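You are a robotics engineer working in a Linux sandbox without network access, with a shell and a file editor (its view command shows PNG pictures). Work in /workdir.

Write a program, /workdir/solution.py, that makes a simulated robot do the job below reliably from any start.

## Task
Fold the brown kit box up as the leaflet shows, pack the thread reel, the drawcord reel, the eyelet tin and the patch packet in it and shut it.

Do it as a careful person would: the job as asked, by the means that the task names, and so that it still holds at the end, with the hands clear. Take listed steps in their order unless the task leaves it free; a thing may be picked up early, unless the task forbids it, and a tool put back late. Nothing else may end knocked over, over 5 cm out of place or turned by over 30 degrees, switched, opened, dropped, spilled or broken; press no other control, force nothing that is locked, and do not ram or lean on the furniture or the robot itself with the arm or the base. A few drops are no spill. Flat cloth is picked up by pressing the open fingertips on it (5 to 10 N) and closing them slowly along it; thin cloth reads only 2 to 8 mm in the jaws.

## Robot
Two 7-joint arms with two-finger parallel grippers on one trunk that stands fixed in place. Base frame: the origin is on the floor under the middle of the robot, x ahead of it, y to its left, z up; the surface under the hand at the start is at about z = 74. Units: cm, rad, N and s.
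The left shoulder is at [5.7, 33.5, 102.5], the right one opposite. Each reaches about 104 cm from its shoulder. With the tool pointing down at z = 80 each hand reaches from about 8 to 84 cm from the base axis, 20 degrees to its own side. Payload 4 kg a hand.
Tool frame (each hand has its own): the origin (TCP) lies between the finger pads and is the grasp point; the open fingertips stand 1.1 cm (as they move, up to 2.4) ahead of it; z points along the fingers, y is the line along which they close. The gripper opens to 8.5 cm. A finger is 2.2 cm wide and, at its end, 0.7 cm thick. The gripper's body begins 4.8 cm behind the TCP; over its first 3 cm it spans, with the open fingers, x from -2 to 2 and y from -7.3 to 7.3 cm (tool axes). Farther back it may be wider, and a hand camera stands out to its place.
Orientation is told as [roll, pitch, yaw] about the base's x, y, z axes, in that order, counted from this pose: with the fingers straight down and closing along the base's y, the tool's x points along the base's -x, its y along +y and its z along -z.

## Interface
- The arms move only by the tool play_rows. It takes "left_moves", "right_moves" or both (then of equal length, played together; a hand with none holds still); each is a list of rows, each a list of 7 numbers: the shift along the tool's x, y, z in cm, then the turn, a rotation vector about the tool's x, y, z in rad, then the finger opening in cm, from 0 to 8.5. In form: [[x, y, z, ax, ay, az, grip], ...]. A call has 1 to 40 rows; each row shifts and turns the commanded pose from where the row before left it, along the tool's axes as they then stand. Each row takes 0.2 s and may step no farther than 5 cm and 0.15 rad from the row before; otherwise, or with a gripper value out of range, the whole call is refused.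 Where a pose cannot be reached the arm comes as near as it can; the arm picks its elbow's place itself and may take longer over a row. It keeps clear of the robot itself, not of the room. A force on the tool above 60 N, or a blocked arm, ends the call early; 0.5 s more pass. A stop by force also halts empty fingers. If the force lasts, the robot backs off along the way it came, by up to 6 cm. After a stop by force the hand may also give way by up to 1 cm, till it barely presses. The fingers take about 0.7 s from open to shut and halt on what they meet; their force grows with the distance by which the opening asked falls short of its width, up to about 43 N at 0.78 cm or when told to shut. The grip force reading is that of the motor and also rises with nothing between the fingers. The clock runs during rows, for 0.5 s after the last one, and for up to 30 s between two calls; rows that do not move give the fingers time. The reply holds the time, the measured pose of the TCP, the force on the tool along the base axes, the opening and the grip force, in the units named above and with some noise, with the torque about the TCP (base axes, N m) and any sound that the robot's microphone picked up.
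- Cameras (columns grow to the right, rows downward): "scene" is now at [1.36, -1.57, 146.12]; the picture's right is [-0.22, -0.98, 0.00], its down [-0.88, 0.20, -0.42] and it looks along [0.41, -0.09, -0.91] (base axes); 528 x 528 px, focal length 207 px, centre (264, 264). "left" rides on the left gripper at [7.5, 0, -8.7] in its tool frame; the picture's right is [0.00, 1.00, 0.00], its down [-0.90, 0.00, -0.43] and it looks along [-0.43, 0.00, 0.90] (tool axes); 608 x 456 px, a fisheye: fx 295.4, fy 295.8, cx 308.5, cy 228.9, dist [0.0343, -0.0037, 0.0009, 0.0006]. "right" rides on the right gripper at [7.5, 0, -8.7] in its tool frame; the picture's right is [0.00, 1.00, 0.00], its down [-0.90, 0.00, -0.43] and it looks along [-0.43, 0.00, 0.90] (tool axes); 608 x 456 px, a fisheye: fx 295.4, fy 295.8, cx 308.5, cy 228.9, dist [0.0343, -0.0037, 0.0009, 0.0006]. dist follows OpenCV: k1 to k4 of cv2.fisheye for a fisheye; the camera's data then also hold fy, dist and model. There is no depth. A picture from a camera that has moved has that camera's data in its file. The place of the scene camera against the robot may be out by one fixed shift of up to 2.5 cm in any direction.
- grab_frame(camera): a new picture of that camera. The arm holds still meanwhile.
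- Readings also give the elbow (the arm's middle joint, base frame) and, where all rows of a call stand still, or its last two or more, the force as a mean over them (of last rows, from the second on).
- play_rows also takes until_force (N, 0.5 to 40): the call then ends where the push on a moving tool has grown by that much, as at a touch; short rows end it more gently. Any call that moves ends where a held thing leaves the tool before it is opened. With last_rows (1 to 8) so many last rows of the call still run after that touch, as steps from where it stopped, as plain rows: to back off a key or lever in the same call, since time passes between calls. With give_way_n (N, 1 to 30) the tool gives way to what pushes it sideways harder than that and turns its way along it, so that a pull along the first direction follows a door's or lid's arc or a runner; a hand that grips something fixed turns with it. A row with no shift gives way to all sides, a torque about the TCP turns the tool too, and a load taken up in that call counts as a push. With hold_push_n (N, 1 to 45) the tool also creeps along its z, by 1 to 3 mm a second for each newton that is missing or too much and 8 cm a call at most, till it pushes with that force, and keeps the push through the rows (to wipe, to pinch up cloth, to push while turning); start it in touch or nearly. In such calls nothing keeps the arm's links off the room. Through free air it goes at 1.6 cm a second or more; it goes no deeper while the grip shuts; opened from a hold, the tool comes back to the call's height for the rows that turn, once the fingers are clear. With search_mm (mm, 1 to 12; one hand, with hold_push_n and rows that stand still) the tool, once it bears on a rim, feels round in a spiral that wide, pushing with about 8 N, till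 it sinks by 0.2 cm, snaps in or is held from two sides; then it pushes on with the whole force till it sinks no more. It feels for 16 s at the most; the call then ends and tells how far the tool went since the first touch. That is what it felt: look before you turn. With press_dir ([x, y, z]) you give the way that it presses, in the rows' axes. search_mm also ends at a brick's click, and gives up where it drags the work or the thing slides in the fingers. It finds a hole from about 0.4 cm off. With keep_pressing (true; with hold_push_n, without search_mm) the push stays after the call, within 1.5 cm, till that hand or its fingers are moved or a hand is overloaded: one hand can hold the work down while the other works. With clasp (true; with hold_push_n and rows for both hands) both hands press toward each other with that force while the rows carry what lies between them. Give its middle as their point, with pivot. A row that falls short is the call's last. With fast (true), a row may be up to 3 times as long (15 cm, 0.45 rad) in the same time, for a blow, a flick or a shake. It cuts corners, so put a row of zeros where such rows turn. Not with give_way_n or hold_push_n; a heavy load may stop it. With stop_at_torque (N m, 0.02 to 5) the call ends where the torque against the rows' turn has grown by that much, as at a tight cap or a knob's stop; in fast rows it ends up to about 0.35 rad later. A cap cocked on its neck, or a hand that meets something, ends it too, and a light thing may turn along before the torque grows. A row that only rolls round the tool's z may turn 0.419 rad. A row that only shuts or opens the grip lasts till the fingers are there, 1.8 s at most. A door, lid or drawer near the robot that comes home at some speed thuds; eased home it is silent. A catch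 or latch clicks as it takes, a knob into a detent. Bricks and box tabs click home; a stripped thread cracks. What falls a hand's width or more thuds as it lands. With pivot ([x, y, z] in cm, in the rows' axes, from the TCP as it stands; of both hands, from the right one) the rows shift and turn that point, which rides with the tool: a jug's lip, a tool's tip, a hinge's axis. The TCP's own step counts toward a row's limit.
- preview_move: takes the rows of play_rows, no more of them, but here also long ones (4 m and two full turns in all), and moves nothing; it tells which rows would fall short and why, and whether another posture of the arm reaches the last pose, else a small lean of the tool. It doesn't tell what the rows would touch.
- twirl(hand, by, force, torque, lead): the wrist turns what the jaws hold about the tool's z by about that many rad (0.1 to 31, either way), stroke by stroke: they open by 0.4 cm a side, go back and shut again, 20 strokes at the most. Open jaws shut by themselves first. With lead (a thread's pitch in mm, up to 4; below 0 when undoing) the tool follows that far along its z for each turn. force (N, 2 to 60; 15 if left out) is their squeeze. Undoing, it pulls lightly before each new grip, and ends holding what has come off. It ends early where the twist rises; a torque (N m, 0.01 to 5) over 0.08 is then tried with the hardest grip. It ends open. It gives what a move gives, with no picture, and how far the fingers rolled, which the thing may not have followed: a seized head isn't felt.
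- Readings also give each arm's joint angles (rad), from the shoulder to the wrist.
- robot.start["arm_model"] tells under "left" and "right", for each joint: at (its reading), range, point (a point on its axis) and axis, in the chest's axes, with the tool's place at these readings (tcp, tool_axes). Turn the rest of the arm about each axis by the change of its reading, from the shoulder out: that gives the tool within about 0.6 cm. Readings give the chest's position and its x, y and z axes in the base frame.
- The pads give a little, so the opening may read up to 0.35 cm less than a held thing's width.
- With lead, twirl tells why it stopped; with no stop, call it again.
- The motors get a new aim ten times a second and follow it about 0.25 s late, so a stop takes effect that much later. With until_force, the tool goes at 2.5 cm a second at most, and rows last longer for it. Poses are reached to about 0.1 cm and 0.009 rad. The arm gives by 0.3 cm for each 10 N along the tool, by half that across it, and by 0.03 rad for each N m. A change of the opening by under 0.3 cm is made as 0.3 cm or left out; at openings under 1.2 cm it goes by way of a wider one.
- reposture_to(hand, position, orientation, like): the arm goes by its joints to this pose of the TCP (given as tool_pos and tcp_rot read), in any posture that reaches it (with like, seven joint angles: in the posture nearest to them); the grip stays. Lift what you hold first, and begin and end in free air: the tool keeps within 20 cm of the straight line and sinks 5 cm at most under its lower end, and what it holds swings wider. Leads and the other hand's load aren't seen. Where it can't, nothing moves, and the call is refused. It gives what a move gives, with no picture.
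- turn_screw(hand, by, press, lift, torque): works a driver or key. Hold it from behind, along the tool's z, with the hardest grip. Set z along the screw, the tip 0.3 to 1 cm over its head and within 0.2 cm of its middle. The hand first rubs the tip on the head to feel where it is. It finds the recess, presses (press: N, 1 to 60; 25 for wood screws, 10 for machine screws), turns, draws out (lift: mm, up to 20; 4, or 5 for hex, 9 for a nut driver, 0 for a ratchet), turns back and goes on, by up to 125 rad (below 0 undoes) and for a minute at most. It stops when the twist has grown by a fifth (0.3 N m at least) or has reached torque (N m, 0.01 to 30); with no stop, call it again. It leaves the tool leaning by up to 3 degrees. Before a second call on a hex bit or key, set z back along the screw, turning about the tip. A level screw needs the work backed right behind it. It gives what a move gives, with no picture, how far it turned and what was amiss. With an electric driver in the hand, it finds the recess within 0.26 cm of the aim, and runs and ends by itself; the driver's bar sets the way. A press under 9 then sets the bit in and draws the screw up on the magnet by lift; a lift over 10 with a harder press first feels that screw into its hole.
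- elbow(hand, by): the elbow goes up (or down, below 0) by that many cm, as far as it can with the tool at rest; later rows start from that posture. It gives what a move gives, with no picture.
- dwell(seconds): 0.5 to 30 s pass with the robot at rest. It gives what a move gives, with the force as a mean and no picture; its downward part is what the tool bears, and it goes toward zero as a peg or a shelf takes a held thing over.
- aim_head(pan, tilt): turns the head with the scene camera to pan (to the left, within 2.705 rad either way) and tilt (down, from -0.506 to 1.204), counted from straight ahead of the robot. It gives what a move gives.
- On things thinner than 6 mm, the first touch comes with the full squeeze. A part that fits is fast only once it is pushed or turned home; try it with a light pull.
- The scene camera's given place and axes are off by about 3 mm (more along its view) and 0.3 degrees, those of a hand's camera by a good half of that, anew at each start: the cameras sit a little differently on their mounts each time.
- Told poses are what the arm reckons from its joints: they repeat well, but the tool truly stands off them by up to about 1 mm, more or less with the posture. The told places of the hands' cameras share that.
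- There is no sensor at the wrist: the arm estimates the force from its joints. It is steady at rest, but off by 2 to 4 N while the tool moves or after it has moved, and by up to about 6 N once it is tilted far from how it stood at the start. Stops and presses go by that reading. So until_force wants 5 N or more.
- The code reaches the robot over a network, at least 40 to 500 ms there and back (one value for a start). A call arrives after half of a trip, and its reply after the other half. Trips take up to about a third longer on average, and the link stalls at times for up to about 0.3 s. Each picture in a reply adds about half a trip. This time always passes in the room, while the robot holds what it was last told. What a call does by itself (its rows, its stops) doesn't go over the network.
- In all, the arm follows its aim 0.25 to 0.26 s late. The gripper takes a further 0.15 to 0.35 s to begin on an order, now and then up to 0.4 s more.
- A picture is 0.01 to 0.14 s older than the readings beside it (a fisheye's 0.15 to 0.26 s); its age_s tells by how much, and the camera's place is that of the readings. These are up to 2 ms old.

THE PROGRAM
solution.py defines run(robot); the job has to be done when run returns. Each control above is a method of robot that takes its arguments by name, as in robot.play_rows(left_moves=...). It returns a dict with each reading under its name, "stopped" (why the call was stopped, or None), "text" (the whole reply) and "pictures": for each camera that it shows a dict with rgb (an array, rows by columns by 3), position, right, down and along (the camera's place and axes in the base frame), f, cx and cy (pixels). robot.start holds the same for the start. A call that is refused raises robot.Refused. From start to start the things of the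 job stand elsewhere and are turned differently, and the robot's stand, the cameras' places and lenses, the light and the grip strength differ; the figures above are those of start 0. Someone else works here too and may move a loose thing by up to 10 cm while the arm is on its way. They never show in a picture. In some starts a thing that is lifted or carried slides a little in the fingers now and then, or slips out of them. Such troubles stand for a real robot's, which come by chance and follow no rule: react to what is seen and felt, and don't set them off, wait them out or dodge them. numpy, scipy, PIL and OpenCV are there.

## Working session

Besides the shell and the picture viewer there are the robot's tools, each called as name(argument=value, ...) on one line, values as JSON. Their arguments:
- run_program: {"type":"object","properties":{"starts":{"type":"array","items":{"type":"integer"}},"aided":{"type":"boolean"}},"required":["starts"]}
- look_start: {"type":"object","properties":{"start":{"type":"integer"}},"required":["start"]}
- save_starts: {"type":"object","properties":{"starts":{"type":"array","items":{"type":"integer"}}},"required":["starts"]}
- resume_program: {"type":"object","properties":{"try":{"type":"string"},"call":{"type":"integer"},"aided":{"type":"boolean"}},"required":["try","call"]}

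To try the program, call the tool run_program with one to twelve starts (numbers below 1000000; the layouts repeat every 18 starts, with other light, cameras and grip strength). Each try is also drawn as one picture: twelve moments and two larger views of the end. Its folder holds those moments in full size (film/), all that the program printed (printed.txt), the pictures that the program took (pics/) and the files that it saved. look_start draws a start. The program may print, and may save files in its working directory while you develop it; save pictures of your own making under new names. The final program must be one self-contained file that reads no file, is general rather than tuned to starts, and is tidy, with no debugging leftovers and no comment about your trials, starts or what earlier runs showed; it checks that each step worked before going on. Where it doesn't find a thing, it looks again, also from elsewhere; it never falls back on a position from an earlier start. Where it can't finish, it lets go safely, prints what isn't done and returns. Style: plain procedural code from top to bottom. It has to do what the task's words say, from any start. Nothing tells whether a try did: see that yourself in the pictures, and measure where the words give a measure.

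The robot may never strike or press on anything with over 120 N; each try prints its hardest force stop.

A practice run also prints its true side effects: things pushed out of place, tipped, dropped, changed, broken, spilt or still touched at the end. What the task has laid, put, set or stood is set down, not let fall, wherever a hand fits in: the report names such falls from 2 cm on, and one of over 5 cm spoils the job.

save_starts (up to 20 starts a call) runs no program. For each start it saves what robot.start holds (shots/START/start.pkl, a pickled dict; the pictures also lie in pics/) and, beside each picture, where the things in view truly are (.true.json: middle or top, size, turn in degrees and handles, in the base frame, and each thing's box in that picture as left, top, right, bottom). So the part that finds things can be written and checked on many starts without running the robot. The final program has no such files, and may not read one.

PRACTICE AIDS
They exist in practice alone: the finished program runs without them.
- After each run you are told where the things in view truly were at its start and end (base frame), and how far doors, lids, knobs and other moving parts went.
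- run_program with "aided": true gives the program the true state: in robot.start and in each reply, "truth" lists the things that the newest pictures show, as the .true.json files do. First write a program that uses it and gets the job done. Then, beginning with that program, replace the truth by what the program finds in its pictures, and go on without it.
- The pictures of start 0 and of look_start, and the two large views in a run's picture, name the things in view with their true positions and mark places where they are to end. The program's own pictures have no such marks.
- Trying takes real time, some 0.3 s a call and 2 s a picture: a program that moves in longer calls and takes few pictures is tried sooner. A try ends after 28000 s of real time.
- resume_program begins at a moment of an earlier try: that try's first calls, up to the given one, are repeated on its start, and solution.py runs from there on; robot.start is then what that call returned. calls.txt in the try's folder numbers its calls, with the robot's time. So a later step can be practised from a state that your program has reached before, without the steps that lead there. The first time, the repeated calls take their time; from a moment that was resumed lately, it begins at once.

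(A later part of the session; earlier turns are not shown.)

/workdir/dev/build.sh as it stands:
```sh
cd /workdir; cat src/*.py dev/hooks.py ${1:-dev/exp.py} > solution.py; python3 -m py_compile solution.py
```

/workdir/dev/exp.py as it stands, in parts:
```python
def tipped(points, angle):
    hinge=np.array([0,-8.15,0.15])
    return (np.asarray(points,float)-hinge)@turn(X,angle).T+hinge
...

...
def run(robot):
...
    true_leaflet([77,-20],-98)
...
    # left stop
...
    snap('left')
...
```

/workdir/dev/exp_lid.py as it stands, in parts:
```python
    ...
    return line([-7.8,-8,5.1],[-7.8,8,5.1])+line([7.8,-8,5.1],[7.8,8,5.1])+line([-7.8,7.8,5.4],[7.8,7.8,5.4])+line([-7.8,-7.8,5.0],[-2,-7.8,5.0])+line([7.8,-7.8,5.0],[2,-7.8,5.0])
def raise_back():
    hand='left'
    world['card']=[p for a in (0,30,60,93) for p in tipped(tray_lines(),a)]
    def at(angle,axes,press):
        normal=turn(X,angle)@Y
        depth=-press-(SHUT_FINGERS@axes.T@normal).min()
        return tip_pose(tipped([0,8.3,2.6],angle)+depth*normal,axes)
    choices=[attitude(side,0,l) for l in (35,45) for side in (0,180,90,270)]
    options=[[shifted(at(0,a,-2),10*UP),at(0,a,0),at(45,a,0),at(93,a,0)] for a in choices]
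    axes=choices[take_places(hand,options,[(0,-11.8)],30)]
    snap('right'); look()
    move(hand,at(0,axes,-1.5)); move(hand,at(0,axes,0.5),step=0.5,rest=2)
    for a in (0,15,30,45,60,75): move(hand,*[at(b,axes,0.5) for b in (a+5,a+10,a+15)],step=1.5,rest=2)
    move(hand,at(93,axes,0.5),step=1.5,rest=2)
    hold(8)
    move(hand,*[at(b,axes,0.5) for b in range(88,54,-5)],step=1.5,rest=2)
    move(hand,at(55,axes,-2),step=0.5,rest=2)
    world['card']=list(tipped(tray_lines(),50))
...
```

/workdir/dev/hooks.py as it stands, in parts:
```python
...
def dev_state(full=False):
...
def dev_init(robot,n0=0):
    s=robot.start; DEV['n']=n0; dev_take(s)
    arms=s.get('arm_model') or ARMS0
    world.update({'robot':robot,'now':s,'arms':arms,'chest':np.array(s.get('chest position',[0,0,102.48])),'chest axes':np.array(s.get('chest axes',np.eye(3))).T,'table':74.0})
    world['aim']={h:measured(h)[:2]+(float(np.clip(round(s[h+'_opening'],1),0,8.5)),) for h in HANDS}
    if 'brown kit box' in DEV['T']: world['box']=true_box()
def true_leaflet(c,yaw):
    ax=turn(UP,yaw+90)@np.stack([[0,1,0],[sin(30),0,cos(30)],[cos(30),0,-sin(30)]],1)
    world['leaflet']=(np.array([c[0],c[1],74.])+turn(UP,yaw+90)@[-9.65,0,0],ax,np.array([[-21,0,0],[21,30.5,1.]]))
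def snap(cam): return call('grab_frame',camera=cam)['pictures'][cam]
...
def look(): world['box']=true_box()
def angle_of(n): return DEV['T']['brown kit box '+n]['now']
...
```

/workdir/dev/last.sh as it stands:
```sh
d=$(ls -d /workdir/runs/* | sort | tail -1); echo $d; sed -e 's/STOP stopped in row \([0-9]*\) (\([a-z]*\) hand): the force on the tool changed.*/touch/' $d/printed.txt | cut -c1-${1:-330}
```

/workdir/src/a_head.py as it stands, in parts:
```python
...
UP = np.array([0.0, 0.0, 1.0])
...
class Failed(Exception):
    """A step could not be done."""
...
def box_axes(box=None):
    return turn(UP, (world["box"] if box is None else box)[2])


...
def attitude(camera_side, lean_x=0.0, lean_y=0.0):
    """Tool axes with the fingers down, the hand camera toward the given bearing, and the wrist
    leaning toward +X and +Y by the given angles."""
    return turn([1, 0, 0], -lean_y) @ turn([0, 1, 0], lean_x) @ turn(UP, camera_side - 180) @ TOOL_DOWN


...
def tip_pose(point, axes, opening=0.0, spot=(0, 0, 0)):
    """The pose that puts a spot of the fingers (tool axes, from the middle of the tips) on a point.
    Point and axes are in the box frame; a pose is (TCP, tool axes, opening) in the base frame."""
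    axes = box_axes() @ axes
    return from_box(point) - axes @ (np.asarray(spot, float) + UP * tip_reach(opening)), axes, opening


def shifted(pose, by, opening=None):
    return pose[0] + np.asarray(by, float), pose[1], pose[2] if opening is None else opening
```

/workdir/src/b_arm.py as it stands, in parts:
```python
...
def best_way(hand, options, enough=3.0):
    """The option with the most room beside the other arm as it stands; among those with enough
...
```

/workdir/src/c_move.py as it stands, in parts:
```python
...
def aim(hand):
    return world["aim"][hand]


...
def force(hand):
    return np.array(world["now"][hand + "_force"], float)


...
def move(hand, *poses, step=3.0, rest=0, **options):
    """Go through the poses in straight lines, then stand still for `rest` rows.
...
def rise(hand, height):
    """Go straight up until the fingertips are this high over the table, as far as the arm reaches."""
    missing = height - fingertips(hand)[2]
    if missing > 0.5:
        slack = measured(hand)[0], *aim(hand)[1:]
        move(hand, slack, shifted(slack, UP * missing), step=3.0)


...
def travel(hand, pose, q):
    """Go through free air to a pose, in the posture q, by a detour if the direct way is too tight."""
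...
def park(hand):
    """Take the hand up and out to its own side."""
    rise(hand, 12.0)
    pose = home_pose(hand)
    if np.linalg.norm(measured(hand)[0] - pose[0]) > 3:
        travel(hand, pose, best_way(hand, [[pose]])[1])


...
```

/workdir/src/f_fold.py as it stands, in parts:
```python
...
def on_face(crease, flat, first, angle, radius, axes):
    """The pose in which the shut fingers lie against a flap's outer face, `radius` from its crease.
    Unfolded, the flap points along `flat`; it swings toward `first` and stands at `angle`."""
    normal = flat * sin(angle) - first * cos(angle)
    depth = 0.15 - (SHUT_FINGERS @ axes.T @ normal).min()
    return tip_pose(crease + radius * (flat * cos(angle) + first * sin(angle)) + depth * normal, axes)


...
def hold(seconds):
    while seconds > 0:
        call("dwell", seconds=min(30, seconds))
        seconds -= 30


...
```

```bash
cd /workdir
cp dev/exp.py dev/exp_lid.py
python3 - <<'EOF'
s=open('/workdir/dev/exp_lid.py').read()
s=s[:s.index('def raise_back')]+'''
def go(hand,options):
    i,q,m=best_way(hand,options); print('margin',hand,i,m)
    travel(hand,options[i][0],q); return i
def ang(): print('      ',[angle_of(n) for n in ('back wall','lid','left lid wing','right lid wing','lid flap')])
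def run(robot):
    dev_init(robot,185)
    true_leaflet([77,-20],-98)
    rise('left',16); park('left'); rise('right',24)
    A=[attitude(s,0,-15) for s in (0,180)]
    P=lambda a,ax,h=0.7: tip_pose(tipped([0,-1,h],a),ax)
    ax=A[go('right',[[shifted(P(48,a),12*UP),P(48,a),P(0,a)] for a in A])]
    move('right',P(50,ax)); move('right',*[P(a,ax) for a in range(45,-1,-5)],step=0.6,rest=3)
    rise('right',26); snap('right'); look(); print(dev_state(True))
    # left stop
    A=[attitude(s,0,45) for s in (0,180,90,270)]
    S=lambda ax,gap: on_face(np.array([0,8.15,0.15]),Y,UP,90,4.0,ax) if gap==0 else shifted(S(ax,0),gap*box_axes()@Y)
    ax=A[go('left',[[shifted(S(a,1),8*UP),S(a,0)] for a in A])]
    move('left',S(ax,1),S(ax,0.05),step=1.5)
    H=np.array([0,-8.15,0.15]); L=H+5.14*UP
    A=[attitude(s,0,-45) for s in (0,180)]
    B=lambda a,r,ax: on_face(H,-Y,UP,a,r,ax)
    C=lambda a,r,ax: on_face(L,UP,Y,a,r,ax)
    ax=A[go('right',[[shifted(B(32,18.5,a),12*UP-4*Y),B(32,18.5,a),B(92,15,a),C(90,12,a)] for a in A])]
    move('right',shifted(B(32,18.5,ax),-2*Y),B(32,18.5,ax))
    for a in (32,62): move('right',*[B(b,np.interp(b,[60,92],[18.5,15]),ax) for b in range(a+5,a+31,5)],step=1.5,rest=2); ang()
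    snap('left')
    for a in (10,20,30,40,50,60,70,78,84,90,93):
        move('right',C(a,np.interp(a,[0,60,90],[10,7,7]),ax),step=0.7,rest=2); ang()
    for r in (8.5,10,11.5,13):
        move('right',shifted(C(90,r,ax),-0.6*UP),step=0.5,rest=2); ang()
    hold(10); ang()
    move('right',shifted(aim('right'),4*UP),step=0.4,rest=2); ang()
    rise('right',20); move('left',shifted(aim('left'),3*Y)); rise('left',15); hold(10); snap('left'); snap('right'); print(dev_state(True))
'''
open('/workdir/dev/exp.py','w').write(s)
EOF
sh dev/build.sh
```

```text
(no output)
```

resume_program(try="043_start2", call=185, aided=true)

```text
start 2: the program crashed; ended at 570 s after 22 calls; force stops 1, the hardest at 64 N; side effects: kit box front is still touched; kit box lid is still touched; picture: runs/044_start2/film.png
truly, at the start (base frame, cm): brown kit box middle [44.1, -22.2, 74.1], turned 178.0 degrees; thread reel middle [36.9, 2.9, 75.6], turned 80.0 degrees; brown kit box inside top [44.1, -22.3, 74.3], turned 178.0 degrees; drawcord reel middle [48.8, 15.1, 75.2], turned 59.0 degrees; eyelet tin middle [37.3, 10.6, 75.0], turned -76.0 degrees; patch packet middle [49.5, 2.9, 75.1], turned -96.0 degrees; red long-sleeved top middle [69.1, 29.3, 76.4], its own corners (two of the hem, then the upper outer ends) [[70.4, 38.9, 74.5], [77.9, 20.7, 74.3], [71.6, 25.0, 74.8], [63.6, 28.7, 74.3]], the middle of its top edge [75.7, 31.7, 74.1], 20% lying open; brown kit box left side middle [54.3, -22.4, 74.1], turned to -0.0 degrees (shut 90.0, open 0.0); brown kit box left front ear middle [54.6, -11.7, 74.1], turned to -0.0 degrees (shut 90.0, open 0.0); brown kit box front wall middle [44.4, -11.4, 74.1], turned to -0.0 degrees (shut 90.0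, open 0.0); brown kit box inner wall middle [44.6, -5.7, 74.1], turned to 0.0 degrees (shut 90.0, open 0.0); brown kit box wall top middle [44.5, -8.6, 74.1], turned to -0.0 degrees (shut 90.0, open 0.0); brown kit box left back ear middle [54.0, -33.1, 74.1], turned to 0.0 degrees (shut 90.0, open 0.0); brown kit box back wall middle [43.8, -32.9, 74.1], turned to -0.0 degrees (shut 90.0, open 0.0); brown kit box right side middle [33.9, -21.9, 74.1], turned to -0.0 degrees (shut 90.0, open 0.0); brown kit box right front ear middle [34.2, -11.2, 74.1], turned to -0.0 degrees (shut 90.0, open 0.0)
truly, at the end (base frame, cm): brown kit box middle [45.0, -21.9, 74.1], turned 179.0 degrees; thread reel middle [36.9, 2.9, 75.6], turned 80.0 degrees; brown kit box inside top [45.0, -22.0, 74.3], turned 179.0 degrees; drawcord reel middle [48.8, 15.1, 75.2], turned 59.0 degrees; eyelet tin middle [37.3, 10.6, 75.0], turned -76.0 degrees; patch packet middle [49.5, 2.9, 75.1], turned -96.0 degrees; brown kit box lid middle [45.0, -25.0, 85.1], turned to 39.5 degrees (shut 90.0, open 0.0); brown kit box wall top middle [45.2, -14.1, 79.2], turned to 92.0 degrees (shut 90.0, open 0.0); brown kit box front wall middle [45.2, -13.7, 76.7], turned to 90.5 degrees (shut 90.0, open 0.0); brown kit box left lid wing middle [52.6, -23.4, 84.1], turned to 80.0 degrees (shut 90.0, open 0.0); brown kit box right lid wing middle [37.5, -23.1, 84.1], turned to 80.1 degrees (shut 90.0, open 0.0); brown kit box lid flap middle [45.1, -18.5, 89.4], turned to 95.4 degrees (shut 90.0, open 0.0); brown kit box back wall middle [44.9, -30.0, 76.7], turned to 91.0 degrees (shut 90.0, open 0.0); brown kit box left back ear middle [49.8, -29.1, 76.7], turned to 103.7 degrees (shut 90.0, open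 0.0); brown kit box right back ear middle [40.1, -28.9, 76.7], turned to 103.8 degrees (shut 90.0, open 0.0); brown kit box right side middle [37.4, -21.7, 76.7], turned to 90.8 degrees (shut 90.0, open 0.0)
truly, parts that move: brown kit box left side turns from 90 (shut) to 0 (open) degrees: -0 at the start, -0 to 91.4 on the way, 91.3 at the end; brown kit box left front ear turns from 90 (shut) to 0 (open) degrees: -0 at the start, -0 to -0 on the way, -0 at the end; brown kit box front wall turns from 90 (shut) to 0 (open) degrees: -0 at the start, -0 to 90.5 on the way, 90.5 at the end; brown kit box inner wall turns from 90 (shut) to 0 (open) degrees: 0 at the start, 0 to 87.1 on the way, 87.1 at the end; brown kit box wall top turns from 90 (shut) to 0 (open) degrees: -0 at the start, -0 to 92.3 on the way, 92 at the end; brown kit box left back ear turns from 90 (shut) to 0 (open) degrees: 0 at the start, 0 to 103.7 on the way, 103.7 at the end; brown kit box back wall turns from 90 (shut) to 0 (open) degrees: -0 at the start, -0 to 91 on the way, 91 at the end; brown kit box right side turns from 90 (shut) to 0 (open) degrees: -0 at the start, -0 to 91.4 on the way, 90.8 at the end
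.99  5.9 ] F[-0.  1.  1.] w0.0
#191  r[ 0.01 -1.06  0.7 ] F[ 1. -1.  2.] w0.0 BW=42 box=[ 44.9 -22.2  74.1  -2.    0. ]
#192 rise:292 r[ 0.02 -1.14 26.03] F[-0.  0. -0.] w0.0
#193 snap:602 grab_frame WT=92 IW=87 [taken: ]
 Rs=91 Ls=91 Rbe=92 Lbe=90 WT=92 IW=87 Lid=0 Rw=83 Lw=83 Fl=95 box=[ 44.9 -22.2  74.1  -2.    0. ]
margin left 0 9.0
#194 travel:331<go l[ 0.    9.73 12.13] F[-0. -0.  0.] w0.0 dq0.04
#195  l[0.02 8.84 4.19] F[-2.  1.  0.] w0.0
margin right 0 3.5171952358600436
#196 travel:331<go r[  0.12 -29.    20.24] F[-1.  3. -0.] w0.0 dq0.02
#197  r[  0.   -24.87   8.18] F[-1.  1.  0.] w0.0
#198  r[  0.   -17.75  15.7 ] F[-2.  1. -1.] w0.0 BW=60 Lid=2 box=[ 44.9 -22.   74.2  -2.    0. ]
       [59.9, 1.6, 82.7, 82.7, 95.4]
#199  r[-0.01 -8.21 15.13] F[-1.  0.  1.] w0.0 BW=87 Lid=5
       [87.3, 5.1, 82.7, 82.7, 95.4]
#200 snap:602 grab_frame [taken: ]
#201  r[ 0.01 -7.   14.71] F[-2. -1.  1.] w0.0 BW=90 Lid=7
       [90.5, 7.3, 82.7, 82.7, 95.4]
#202  r[-0.02 -5.44 13.85] F[-1. -1.  2.] w0.0 Lid=17
       [90.5, 17.0, 82.7, 82.7, 95.4]
#203  r[-0.   -4.2  12.83] F[-1. -1.  2.] w0.0 Lid=27
       [90.5, 27.1, 82.7, 82.7, 95.4]
#204  r[-0.03 -3.21 11.58] F[-1.  0.  3.] w0.0 Lid=37
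       [90.5, 37.2, 82.7, 82.7, 95.4]
#205  r[ 0.07 -2.98 10.99] F[-4. -7. 20.] w0.0 Lbe=92 Lid=40 box=[ 44.9 -21.9  74.1  -1.    0. ]
       [90.6, 40.2, 82.3, 82.3, 95.4]
#206  r[ 0.22 -3.17 10.65] F[ -6. -16.  42.] w0.0 Rbe=100 Lbe=100 Rw=81 Lw=81
       [90.9, 40.1, 80.9, 81.0, 95.4]
#207  r[ 0.38 -3.27 10.63] F[-1. -2.  3.] w0.0 Rbe=104 Lbe=104 FW=90 Lid=40 Rw=80 Lw=80 STOP stopped in row 3 (right hand): the force on the tool passed its limit at 64 N (the readings are from after the stop); the commanded pose is now the me
Traceback (most recent call last):
  File "solution.py", line 653, in run
    move('right',C(a,np.interp(a,[0,60,90],[10,7,7]),ax),step=0.7,rest=2); ang()
    ~~~~^^^^^^^^^^^^^^^^^^^^^^^^^^^^^^^^^^^^^^^^^^^^^^^^^^^^^^^^^^^^^^^^^
  File "solution.py", line 276, in move
    raise Failed(f"the {hand} hand was stopped: {reply['stopped']}")
<run_path>.Failed: the right hand was stopped: stopped in row 3 (right hand): the force on the tool passed its limit at 64 N (the readings are from after the stop); the commanded pose is now the measured one
```

```bash
cd /workdir && sh dev/last.sh 170 | head -32
```

```text
/workdir/runs/044_start2
#186 rise:292 l[  0.05 -17.97  13.22] F[-2. -1.  1.] w0.0 Rs=91 Ls=91 Rbe=92 Lbe=90 FW=90 BW=40 Rw=83 Lw=83 Fl=95 box=[ 44.8 -24.2  79.4  -2.   40. ]
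#187 travel:331<park l[-4.89 62.25 31.61] F[-0. -2. -0.] w0.0 dq0.02
#188 rise:292 r[  0.26 -32.61  24.03] F[-0. -1. -1.] w0.0
margin right 0 7.063399200179161
#189 travel:331<go r[ 0.   -3.88 17.83] F[ 0. -2.  0.] w0.0 dq0.00
#190  r[ 0.04 -3.99  5.9 ] F[-0.  1.  1.] w0.0
#191  r[ 0.01 -1.06  0.7 ] F[ 1. -1.  2.] w0.0 BW=42 box=[ 44.9 -22.2  74.1  -2.    0. ]
#192 rise:292 r[ 0.02 -1.14 26.03] F[-0.  0. -0.] w0.0
#193 snap:602 grab_frame WT=92 IW=87 [taken: ]
 Rs=91 Ls=91 Rbe=92 Lbe=90 WT=92 IW=87 Lid=0 Rw=83 Lw=83 Fl=95 box=[ 44.9 -22.2  74.1  -2.    0. ]
margin left 0 9.0
#194 travel:331<go l[ 0.    9.73 12.13] F[-0. -0.  0.] w0.0 dq0.04
#195  l[0.02 8.84 4.19] F[-2.  1.  0.] w0.0
margin right 0 3.5171952358600436
#196 travel:331<go r[  0.12 -29.    20.24] F[-1.  3. -0.] w0.0 dq0.02
#197  r[  0.   -24.87   8.18] F[-1.  1.  0.] w0.0
#198  r[  0.   -17.75  15.7 ] F[-2.  1. -1.] w0.0 BW=60 Lid=2 box=[ 44.9 -22.   74.2  -2.    0. ]
       [59.9, 1.6, 82.7, 82.7, 95.4]
#199  r[-0.01 -8.21 15.13] F[-1.  0.  1.] w0.0 BW=87 Lid=5
       [87.3, 5.1, 82.7, 82.7, 95.4]
#200 snap:602 grab_frame [taken: ]
#201  r[ 0.01 -7.   14.71] F[-2. -1.  1.] w0.0 BW=90 Lid=7
       [90.5, 7.3, 82.7, 82.7, 95.4]
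#202  r[-0.02 -5.44 13.85] F[-1. -1.  2.] w0.0 Lid=17
       [90.5, 17.0, 82.7, 82.7, 95.4]
#203  r[-0.   -4.2  12.83] F[-1. -1.  2.] w0.0 Lid=27
       [90.5, 27.1, 82.7, 82.7, 95.4]
#204  r[-0.03 -3.21 11.58] F[-1.  0.  3.] w0.0 Lid=37
       [90.5, 37.2, 82.7, 82.7, 95.4]
#205  r[ 0.07 -2.98 10.99] F[-4. -7. 20.] w0.0 Lbe=92 Lid=40 box=[ 44.9 -21.9  74.1  -1.    0. ]
       [90.6, 40.2, 82.3, 82.3, 95.4]
```

```bash
cd /workdir
python3 - <<'EOF'
s=open('/workdir/dev/exp.py').read()
s=s.replace("""    rise('left',16); park""","""    ax=box_axes().T@aim('right')[1]; look()
    for sign in (-1,1):
        A=[attitude(sd) for sd in (90,270)]
        W=lambda a,ax: on_face(np.array([sign*7.25,-24.5,0.15]),sign*X,UP,a,2.9,ax)
        ax=A[go('right',[[shifted(W(60,a),10*UP),W(60,a),W(165,a)] for a in A])]
        move('right',W(60,ax))
        move('right',*[W(a,ax) for a in (80,100,120,140,150)],step=1,rest=2); ang()
        move('right',W(160,ax),step=1,rest=2); ang(); hold(6)
        move('right',*[W(a,ax) for a in (140,120,100,80,60)],step=1.5,rest=2); ang(); rise('right',12)
    rise('left',16); park""")
s=s.replace("""step=0.7,rest=2); ang()
""","""step=0.7,rest=2); ang()
        if np.linalg.norm(force('right'))>18: print('jam'); break
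""").replace("(10,20,30,40,50,60,70,78,84,90,93)","(20,36,42,48,56,64,70,76,82,87,92)")
open('/workdir/dev/exp.py','w').write(s)
EOF
sh dev/build.sh
```

```text
(no output)
```

resume_program(try="043_start2", call=185, aided=true)

```text
start 2: the program crashed; ended at 623 s after 41 calls; force stops 1, the hardest at 62 N; side effects: kit box front is still touched; kit box lid is still touched; picture: runs/045_start2/film.png
truly, at the start (base frame, cm): brown kit box middle [44.1, -22.2, 74.1], turned 178.0 degrees; thread reel middle [36.9, 2.9, 75.6], turned 80.0 degrees; brown kit box inside top [44.1, -22.3, 74.3], turned 178.0 degrees; drawcord reel middle [48.8, 15.1, 75.2], turned 59.0 degrees; eyelet tin middle [37.3, 10.6, 75.0], turned -76.0 degrees; patch packet middle [49.5, 2.9, 75.1], turned -96.0 degrees; red long-sleeved top middle [69.1, 29.3, 76.4], its own corners (two of the hem, then the upper outer ends) [[70.4, 38.9, 74.5], [77.9, 20.7, 74.3], [71.6, 25.0, 74.8], [63.6, 28.7, 74.3]], the middle of its top edge [75.7, 31.7, 74.1], 20% lying open; brown kit box left side middle [54.3, -22.4, 74.1], turned to -0.0 degrees (shut 90.0, open 0.0); brown kit box left front ear middle [54.6, -11.7, 74.1], turned to -0.0 degrees (shut 90.0, open 0.0); brown kit box front wall middle [44.4, -11.4, 74.1], turned to -0.0 degrees (shut 90.0, open 0.0); brown kit box inner wall middle [44.6, -5.7, 74.1], turned to 0.0 degrees (shut 90.0, open 0.0); brown kit box wall top middle [44.5, -8.6, 74.1], turned to -0.0 degrees (shut 90.0, open 0.0); brown kit box left back ear middle [54.0, -33.1, 74.1], turned to 0.0 degrees (shut 90.0, open 0.0); brown kit box back wall middle [43.8, -32.9, 74.1], turned to -0.0 degrees (shut 90.0, open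 0.0); brown kit box right side middle [33.9, -21.9, 74.1], turned to -0.0 degrees (shut 90.0, open 0.0); brown kit box right front ear middle [34.2, -11.2, 74.1], turned to -0.0 degrees (shut 90.0, open 0.0)
truly, at the end (base frame, cm): brown kit box middle [45.4, -21.1, 74.1], turned 178.0 degrees; thread reel middle [36.9, 2.9, 75.6], turned 80.0 degrees; brown kit box inside top [45.4, -21.3, 74.3], turned 178.0 degrees; drawcord reel middle [48.8, 15.1, 75.2], turned 59.0 degrees; eyelet tin middle [37.3, 10.6, 75.0], turned -76.0 degrees; patch packet middle [49.5, 2.9, 75.1], turned -96.0 degrees; brown kit box wall top middle [45.6, -13.4, 79.2], turned to 93.9 degrees (shut 90.0, open 0.0); brown kit box lid middle [45.4, -21.8, 81.3], turned to 73.4 degrees (shut 90.0, open 0.0); brown kit box lid flap middle [45.6, -14.2, 81.3], turned to 97.6 degrees (shut 90.0, open 0.0); brown kit box front wall middle [45.6, -13.0, 76.7], turned to 90.2 degrees (shut 90.0, open 0.0); brown kit box inner wall middle [45.6, -13.7, 76.7], turned to 85.3 degrees (shut 90.0, open 0.0); brown kit box left front ear middle [50.3, -13.4, 76.7], turned to 89.8 degrees (shut 90.0, open 0.0); brown kit box back wall middle [45.2, -29.2, 76.7], turned to 90.9 degrees (shut 90.0, open 0.0); brown kit box right lid wing middle [38.3, -20.8, 79.5], turned to 93.4 degrees (shut 90.0, open 0.0); brown kit box left lid wing middle [52.5, -21.2, 79.5], turned to 93.0 degrees (shut 90.0, open 0.0); brown kit box right back ear middle [40.4, -28.2, 76.6], turned to 103.0 degrees (shut 90.0, open 0.0)
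truly, parts that move: brown kit box left side turns from 90 (shut) to 0 (open) degrees: -0 at the start, -0 to 91.3 on the way, 91.3 at the end; brown kit box left front ear turns from 90 (shut) to 0 (open) degrees: -0 at the start, -0 to 89.8 on the way, 89.8 at the end; brown kit box front wall turns from 90 (shut) to 0 (open) degrees: -0 at the start, -0 to 90.5 on the way, 90.2 at the end; brown kit box inner wall turns from 90 (shut) to 0 (open) degrees: 0 at the start, 0 to 87 on the way, 85.3 at the end; brown kit box wall top turns from 90 (shut) to 0 (open) degrees: -0 at the start, -0 to 93.9 on the way, 93.9 at the end; brown kit box left back ear turns from 90 (shut) to 0 (open) degrees: 0 at the start, 0 to 116 on the way, 105.7 at the end; brown kit box back wall turns from 90 (shut) to 0 (open) degrees: -0 at the start, -0 to 91.5 on the way, 90.9 at the end; brown kit box right side turns from 90 (shut) to 0 (open) degrees: -0 at the start, -0 to 91.4 on the way, 91.4 at the end
211  r[ -0.05 -24.93   8.22] F[-1.  1.  0.] w0.0
#212  r[ -0.02 -17.77  15.72] F[-1. -0. -2.] w0.0 BW=60 Lid=2
       [60.1, 1.6, 93.1, 93.4, 95.4]
#213  r[ 0.   -8.21 15.15] F[-0. -0.  0.] w0.0 BW=88 Lid=5
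       [87.5, 5.2, 93.0, 93.4, 95.4]
#214 snap:602 grab_frame [taken: ]
#215  r[-0.04 -5.49 13.9 ] F[-0. -1.  2.] w0.0 BW=90 Lid=17 box=[ 44.9 -22.   74.2  -2.    0. ]
       [90.5, 17.3, 93.0, 93.4, 95.4]
#216  r[-0.02 -3.55 12.11] F[-1. -0.  2.] w0.0 Lid=34 box=[ 45.  -22.1  74.1  -1.    0. ]
       [90.5, 33.5, 93.0, 93.4, 95.4]
#217  r[-0.04 -3.   11.31] F[-0. -0.  3.] w0.0 Lid=40
       [90.5, 39.8, 93.0, 93.4, 95.4]
#218  r[-0.03 -2.59 10.53] F[-1.  0.  3.] w0.0 Lid=46
       [90.5, 45.8, 93.0, 93.4, 95.4]
#219  r[-0.05 -2.31  9.6 ] F[-0.  0.  3.] w0.0 Lid=53
       [90.5, 53.3, 93.0, 93.4, 95.4]
#220  r[-0.04 -2.01  8.73] F[-1. -0.  3.] w0.0 Lid=61 box=[ 44.9 -22.1  74.1  -2.    0. ]
       [90.5, 60.9, 93.0, 93.4, 95.4]
#221  r[ 0.01 -1.68  8.07] F[-1. -0.  2.] w0.0 Lid=67 box=[ 45.  -22.1  74.1  -1.    0. ]
       [90.5, 67.2, 93.0, 93.4, 95.4]
#222  r[ 0.01 -1.48  7.46] F[0. 0. 2.] w0.0 Lid=73
       [90.5, 73.1, 93.0, 93.4, 95.4]
#223  r[-0.01 -1.4   7.28] F[-2. -3. 13.] w0.0
       [90.5, 73.7, 93.0, 93.4, 95.4]
#224  r[-0.01 -1.39  7.24] F[-4. -5. 25.] w0.0
       [90.6, 73.7, 93.0, 93.4, 95.3]
jam
#225  r[ 0.22 -0.72  7.2 ] F[ -5. -21.  48.] w0.0 Rbe=116 Lbe=116 FW=90 WT=94 IW=85 BW=92 Fl=98 box=[ 45.2 -21.5  74.1  -1.    0. ]
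       [91.5, 72.8, 93.0, 93.4, 97.6]
#226  r[ 0.4  -0.36  7.36] F[-1. -1.  7.] w0.0 Rbe=106 Lbe=106 box=[ 45.4 -21.1  74.1  -2.    0. ] STOP stopped in row 4 (right hand): the force on the tool passed its limit at 62 N (the readings are from after the stop); the commanded pose is now the me
Traceback (most recent call last):
  File "solution.py", line 665, in run
    move('right',shifted(C(90,r,ax),-0.6*UP),step=0.5,rest=2); ang()
    ~~~~^^^^^^^^^^^^^^^^^^^^^^^^^^^^^^^^^^^^^^^^^^^^^^^^^^^^^
  File "solution.py", line 276, in move
    raise Failed(f"the {hand} hand was stopped: {reply['stopped']}")
<run_path>.Failed: the right hand was stopped: stopped in row 4 (right hand): the force on the tool passed its limit at 62 N (the readings are from after the stop); the commanded pose is now the measured one
```

```bash
cd /workdir && sh dev/last.sh 150 | head -56
```

```text
/workdir/runs/045_start2
margin right 1 0.6930632360592051
#186 travel:331<go r[-11.06 -24.55  11.25] F[ 1. -0.  1.] w0.0 dq0.08 Rs=91 Ls=91 Rbe=92 Lbe=90 FW=90 WT=92 BW=40 Rw=83 Lw=83 Fl=95 box=[ 44.8 -24.3  
#187  r[-11.08 -24.51   1.28] F[0. 1. 2.] w0.0
#188  r[ -4.99 -24.53   1.97] F[-4. -0.  4.] w0.0 Rw=146
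       [40.1, 0.0, 82.7, 146.5, 95.4]
#189  r[ -4.62 -24.53   1.46] F[-1. -1.  5.] w0.0 Rw=158
       [40.1, 0.0, 82.7, 157.5, 95.4]
#190 hold:441 dwell
#191  r[-11.06 -24.53   1.22] F[ 1. -1.  2.] w0.0 Rw=93
       [40.1, 0.0, 82.7, 93.4, 95.4]
#192 rise:292 r[-11.06 -24.56  11.91] F[-0.  0. -0.] w0.0
margin right 1 0.7215675499152048
#193 travel:331<go r[ 11.12 -24.51  11.26] F[-1. -0.  0.] w0.0 dq0.02
#194  r[ 11.09 -24.49   1.26] F[1. 0. 2.] w0.0
#195  r[  5.11 -24.53   2.1 ] F[ 4. -1.  3.] w0.0 Lw=144
       [40.1, 0.0, 144.4, 93.4, 95.4]
#196  r[  4.76 -24.51   1.54] F[ 4. -1.  3.] w0.0 Lw=156
       [40.1, 0.0, 155.5, 93.4, 95.4]
#197 hold:441 dwell Lw=156
#198  r[ 11.08 -24.51   1.25] F[-1.  1.  2.] w0.0 Lw=93
       [40.1, 0.0, 93.1, 93.4, 95.4]
#199 rise:292 r[ 11.05 -24.55  12.  ] F[-0. -1. -0.] w0.0
#200 rise:292 l[  0.06 -18.01  13.18] F[-2. -0.  2.] w0.0
#201 travel:331<park l[-4.86 62.22 31.56] F[0. 2. 1.] w0.0 dq0.03
#202 rise:292 r[ 11.08 -24.64  23.96] F[-0.  0. -0.] w0.0
margin right 0 7.064397239695026
#203 travel:331<go r[-0.03 -3.73 17.77] F[ 0. -1.  0.] w0.0 dq0.02
#204  r[-0.04 -3.99  5.93] F[-0.  0.  1.] w0.0
#205  r[-0.   -0.98  0.72] F[-1. -0.  2.] w0.0 BW=42 box=[ 44.9 -22.2  74.1  -2.    0. ]
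#206 rise:292 r[-0.09 -0.92 26.05] F[ 0. -1. -1.] w0.0
#207 snap:602 grab_frame IW=87 [taken: ]
 Rs=91 Ls=91 Rbe=92 Lbe=90 WT=92 IW=87 Lid=0 Rw=93 Lw=93 Fl=95 box=[ 44.9 -22.2  74.1  -2.    0. ]
margin left 0 9.0
#208 travel:331<go l[-0.    9.72 12.1 ] F[-2.  1.  3.] w0.0 dq0.04
#209  l[0.03 8.77 4.15] F[-2.  0.  2.] w0.0
margin right 0 3.5478907374977595
#210 travel:331<go r[  0.07 -28.93  20.22] F[-1.  3.  1.] w0.0 dq0.02
#211  r[ -0.05 -24.93   8.22] F[-1.  1.  0.] w0.0
#212  r[ -0.02 -17.77  15.72] F[-1. -0. -2.] w0.0 BW=60 Lid=2
       [60.1, 1.6, 93.1, 93.4, 95.4]
#213  r[ 0.   -8.21 15.15] F[-0. -0.  0.] w0.0 BW=88 Lid=5
       [87.5, 5.2, 93.0, 93.4, 95.4]
#214 snap:602 grab_frame [taken: ]
#215  r[-0.04 -5.49 13.9 ] F[-0. -1.  2.] w0.0 BW=90 Lid=17 box=[ 44.9 -22.   74.2  -2.    0. ]
       [90.5, 17.3, 93.0, 93.4, 95.4]
#216  r[-0.02 -3.55 12.11] F[-1. -0.  2.] w0.0 Lid=34 box=[ 45.  -22.1  74.1  -1.    0. ]
       [90.5, 33.5, 93.0, 93.4, 95.4]
#217  r[-0.04 -3.   11.31] F[-0. -0.  3.] w0.0 Lid=40
       [90.5, 39.8, 93.0, 93.4, 95.4]
#218  r[-0.03 -2.59 10.53] F[-1.  0.  3.] w0.0 Lid=46
       [90.5, 45.8, 93.0, 93.4, 95.4]
#219  r[-0.05 -2.31  9.6 ] F[-0.  0.  3.] w0.0 Lid=53
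       [90.5, 53.3, 93.0, 93.4, 95.4]
#220  r[-0.04 -2.01  8.73] F[-1. -0.  3.] w0.0 Lid=61 box=[ 44.9 -22.1  74.1  -2.    0. ]
       [90.5, 60.9, 93.0, 93.4, 95.4]
```

```bash
cd /workdir
cp dev/exp.py dev/exp_close.py
python3 - <<'EOF'
s=open('/workdir/dev/exp.py').read()
s=s[:s.index('def run')]+'''
def run(robot):
    dev_init(robot,221); look()
    H=np.array([0,-8.15,0.15]); L=H+5.14*UP
    ax=box_axes().T@aim('right')[1]; lx=box_axes().T@aim('left')[1]
    C=lambda a,r: on_face(L,UP,Y,a,r,ax)
    G=lambda y,z: on_face(np.array([0,y-0.15,0.15]),Y,UP,90,z,lx)
    def R(p):
        move('right',p,step=0.5,rest=2); ang()
        if np.linalg.norm(force('right'))>32: raise Failed('jam')
    R(C(74,7))
    move('left',G(8.8,4),G(8.8,6.5),G(6.9,6.5),step=0.7,rest=2); ang()
    R(C(80,7))
    move('left',G(8.8,6.5),G(8.8,4),G(8.35,4),step=0.7,rest=2); ang()
    for a,r in ((84,8),(87,10),(89,12),(90,13),(91,13),(92,13),(93.5,13)): R(C(a,r))
    hold(10); ang()
    for dz in (0.8,0.5,0.5,1,2): R(shifted(aim('right'),dz*UP))
    rise('right',20); move('left',shifted(aim('left'),3*Y)); rise('left',15); hold(10); snap('left'); snap('right'); print(dev_state(True))
'''
open('/workdir/dev/exp.py','w').write(s)
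EOF
sh dev/build.sh
```

```text
(no output)
```

resume_program(try="045_start2", call=221, aided=true)

```text
start 2: the program ran to its end; ended at 671 s after 23 calls; force stops 0; side effects: none; picture: runs/046_start2/film.png
truly, at the start (base frame, cm): brown kit box middle [44.1, -22.2, 74.1], turned 178.0 degrees; thread reel middle [36.9, 2.9, 75.6], turned 80.0 degrees; brown kit box inside top [44.1, -22.3, 74.3], turned 178.0 degrees; drawcord reel middle [48.8, 15.1, 75.2], turned 59.0 degrees; eyelet tin middle [37.3, 10.6, 75.0], turned -76.0 degrees; patch packet middle [49.5, 2.9, 75.1], turned -96.0 degrees; red long-sleeved top middle [69.1, 29.3, 76.4], its own corners (two of the hem, then the upper outer ends) [[70.4, 38.9, 74.5], [77.9, 20.7, 74.3], [71.6, 25.0, 74.8], [63.6, 28.7, 74.3]], the middle of its top edge [75.7, 31.7, 74.1], 20% lying open; brown kit box left side middle [54.3, -22.4, 74.1], turned to -0.0 degrees (shut 90.0, open 0.0); brown kit box left front ear middle [54.6, -11.7, 74.1], turned to -0.0 degrees (shut 90.0, open 0.0); brown kit box front wall middle [44.4, -11.4, 74.1], turned to -0.0 degrees (shut 90.0, open 0.0); brown kit box inner wall middle [44.6, -5.7, 74.1], turned to 0.0 degrees (shut 90.0, open 0.0); brown kit box wall top middle [44.5, -8.6, 74.1], turned to -0.0 degrees (shut 90.0, open 0.0); brown kit box left back ear middle [54.0, -33.1, 74.1], turned to 0.0 degrees (shut 90.0, open 0.0); brown kit box back wall middle [43.8, -32.9, 74.1], turned to -0.0 degrees (shut 90.0, open 0.0); brown kit box right side middle [33.9, -21.9, 74.1], turned to -0.0 degrees (shut 90.0, open 0.0); brown kit box right front ear middle [34.2, -11.2, 74.1], turned to -0.0 degrees (shut 90.0, open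 0.0)
truly, at the end (base frame, cm): brown kit box middle [45.0, -22.0, 74.1], turned 179.0 degrees; thread reel middle [36.9, 2.9, 75.6], turned 80.0 degrees; brown kit box inside top [45.0, -22.2, 74.3], turned 179.0 degrees; drawcord reel middle [48.8, 15.1, 75.2], turned 59.0 degrees; eyelet tin middle [37.3, 10.6, 75.0], turned -76.0 degrees; patch packet middle [49.5, 2.9, 75.1], turned -96.0 degrees; brown kit box lid flap middle [44.9, -27.3, 92.0], turned to 95.2 degrees (shut 90.0, open 0.0); brown kit box wall top middle [45.2, -14.1, 79.2], turned to 92.1 degrees (shut 90.0, open 0.0); brown kit box front wall middle [45.2, -13.8, 76.7], turned to 89.5 degrees (shut 90.0, open 0.0); brown kit box inner wall middle [45.2, -14.5, 76.7], turned to 87.1 degrees (shut 90.0, open 0.0); brown kit box lid middle [44.8, -31.3, 85.5], turned to 55.4 degrees (shut 90.0, open 0.0); brown kit box right lid wing middle [37.8, -29.1, 85.2], turned to 93.3 degrees (shut 90.0, open 0.0); brown kit box left lid wing middle [51.9, -29.5, 85.2], turned to 93.0 degrees (shut 90.0, open 0.0); brown kit box right side middle [37.4, -21.8, 76.7], turned to 91.4 degrees (shut 90.0, open 0.0); brown kit box left side middle [52.6, -22.2, 76.7], turned to 91.3 degrees (shut 90.0, open 0.0); brown kit box right back ear middle [40.1, -29.7, 76.6], turned to 89.6 degrees (shut 90.0, open 0.0)
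truly, parts that move: brown kit box left side turns from 90 (shut) to 0 (open) degrees: -0 at the start, -0 to 91.3 on the way, 91.3 at the end; brown kit box left front ear turns from 90 (shut) to 0 (open) degrees: -0 at the start, -0 to -0 on the way, -0 at the end; brown kit box front wall turns from 90 (shut) to 0 (open) degrees: -0 at the start, -0 to 89.5 on the way, 89.5 at the end; brown kit box inner wall turns from 90 (shut) to 0 (open) degrees: 0 at the start, 0 to 87.1 on the way, 87.1 at the end; brown kit box wall top turns from 90 (shut) to 0 (open) degrees: -0 at the start, -0 to 92.2 on the way, 92.1 at the end; brown kit box left back ear turns from 90 (shut) to 0 (open) degrees: 0 at the start, 0 to 90.5 on the way, 89.4 at the end; brown kit box back wall turns from 90 (shut) to 0 (open) degrees: -0 at the start, -0 to 90.5 on the way, 50.5 at the end; brown kit box right side turns from 90 (shut) to 0 (open) degrees: -0 at the start, -0 to 91.4 on the way, 91.4 at the end
#222 R:638 r[-0.04 -1.54  7.64] F[ 1. -1.  1.] w0.0 Rs=91 Ls=91 Rbe=92 Lbe=90 FW=90 WT=92 BW=90 Lid=72 Rw=93 Lw=93 Fl=95 box=[ 45.  -22.   74.1  -1.    0. ]
       [90.5, 71.8, 93.0, 93.4, 95.4]
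#223  l[-0.04  7.34  6.59] F[-2.  2.  5.] w0.0 Fl=100
       [90.4, 71.8, 93.0, 93.4, 99.9]
#224 R:638 r[-0.04 -1.4   7.05] F[-0.  1.  4.] w0.0 Lid=77
       [90.5, 77.0, 93.0, 93.4, 100.1]
#225  l[-0.    8.77  4.14] F[-3.  1.  2.] w0.0 Fl=97
       [90.5, 77.5, 93.0, 93.4, 97.3]
#226 R:638 r[-0.05 -0.24  6.62] F[-0. -0.  2.] w0.0 Lid=82 Fl=96
       [90.5, 82.1, 93.0, 93.4, 95.9]
#227 R:638 r[-0.    1.87  6.33] F[-2. -0. -0.] w0.0 Lid=86
       [90.5, 85.6, 93.0, 93.4, 95.3]
#228 R:638 r[-0.03  3.91  6.06] F[-2. -0.  1.] w0.0 Lid=88 Fl=95
       [90.5, 87.5, 93.0, 93.4, 95.2]
#229 R:638 r[-0.02  4.9   5.86] F[-1. -0.  2.] w0.0 Lid=89
       [90.5, 88.7, 93.0, 93.4, 95.2]
#230 R:638 r[-0.02  4.86  5.65] F[-1.  0.  1.] w0.0 Lid=90
       [90.4, 89.6, 93.0, 93.4, 95.2]
#231 R:638 r[-0.02  4.86  5.48] F[-2.  1.  2.] w0.0 Lid=90
       [90.4, 90.5, 93.0, 93.4, 95.2]
#232 R:638 r[-0.    4.87  5.16] F[-1.  1.  2.] w0.0 Lid=92
       [90.5, 92.1, 93.0, 93.4, 95.2]
#233 hold:441 dwell
       [90.5, 92.1, 93.0, 93.4, 95.2]
#234 R:638 r[-0.02  4.84  5.88] F[-0.  1. -2.] w0.0 BW=90 Lid=89
       [89.7, 89.4, 93.0, 93.4, 95.2]
#235 R:638 r[-0.03  4.92  6.4 ] F[-2.  0. -1.] w0.0 Lid=88
       [89.3, 87.5, 93.0, 93.4, 95.2]
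#236 R:638 r[-0.05  4.91  6.92] F[-0.  0. -1.] w0.0 BW=88 Lid=86
       [88.1, 86.2, 93.0, 93.4, 95.2]
#237 R:638 r[-0.02  4.9   7.89] F[-1.  2. -1.] w0.0 BW=87 Lid=83
       [86.8, 83.4, 93.0, 93.4, 95.2]
#238 R:638 r[-0.02  4.86  9.9 ] F[-0.  2. -1.] w0.0 Rbe=91 BW=86 Lid=76
       [85.8, 76.1, 93.0, 93.3, 95.2]
#239 rise:292 r[-0.02  4.87 19.94] F[-3.  1.  0.] w0.0 Rbe=90 Lbe=89 BW=50 Lid=55
#240  l[-0.17 11.77  4.13] F[-1. -1.  1.] w0.0
#241 rise:292 l[-0.18 11.79 14.97] F[-2.  1.  2.] w0.0
#242 hold:441 dwell
#243 snap:602 grab_frame [taken: ]
#244 snap:602 grab_frame IW=87 [taken: ]
 Rs=91 Ls=91 Rbe=90 FW=90 WT=92 IW=87 Lid=55 Rw=93 Lw=93 Fl=95 box=[ 45.  -22.   74.1  -1.    0. ]
```

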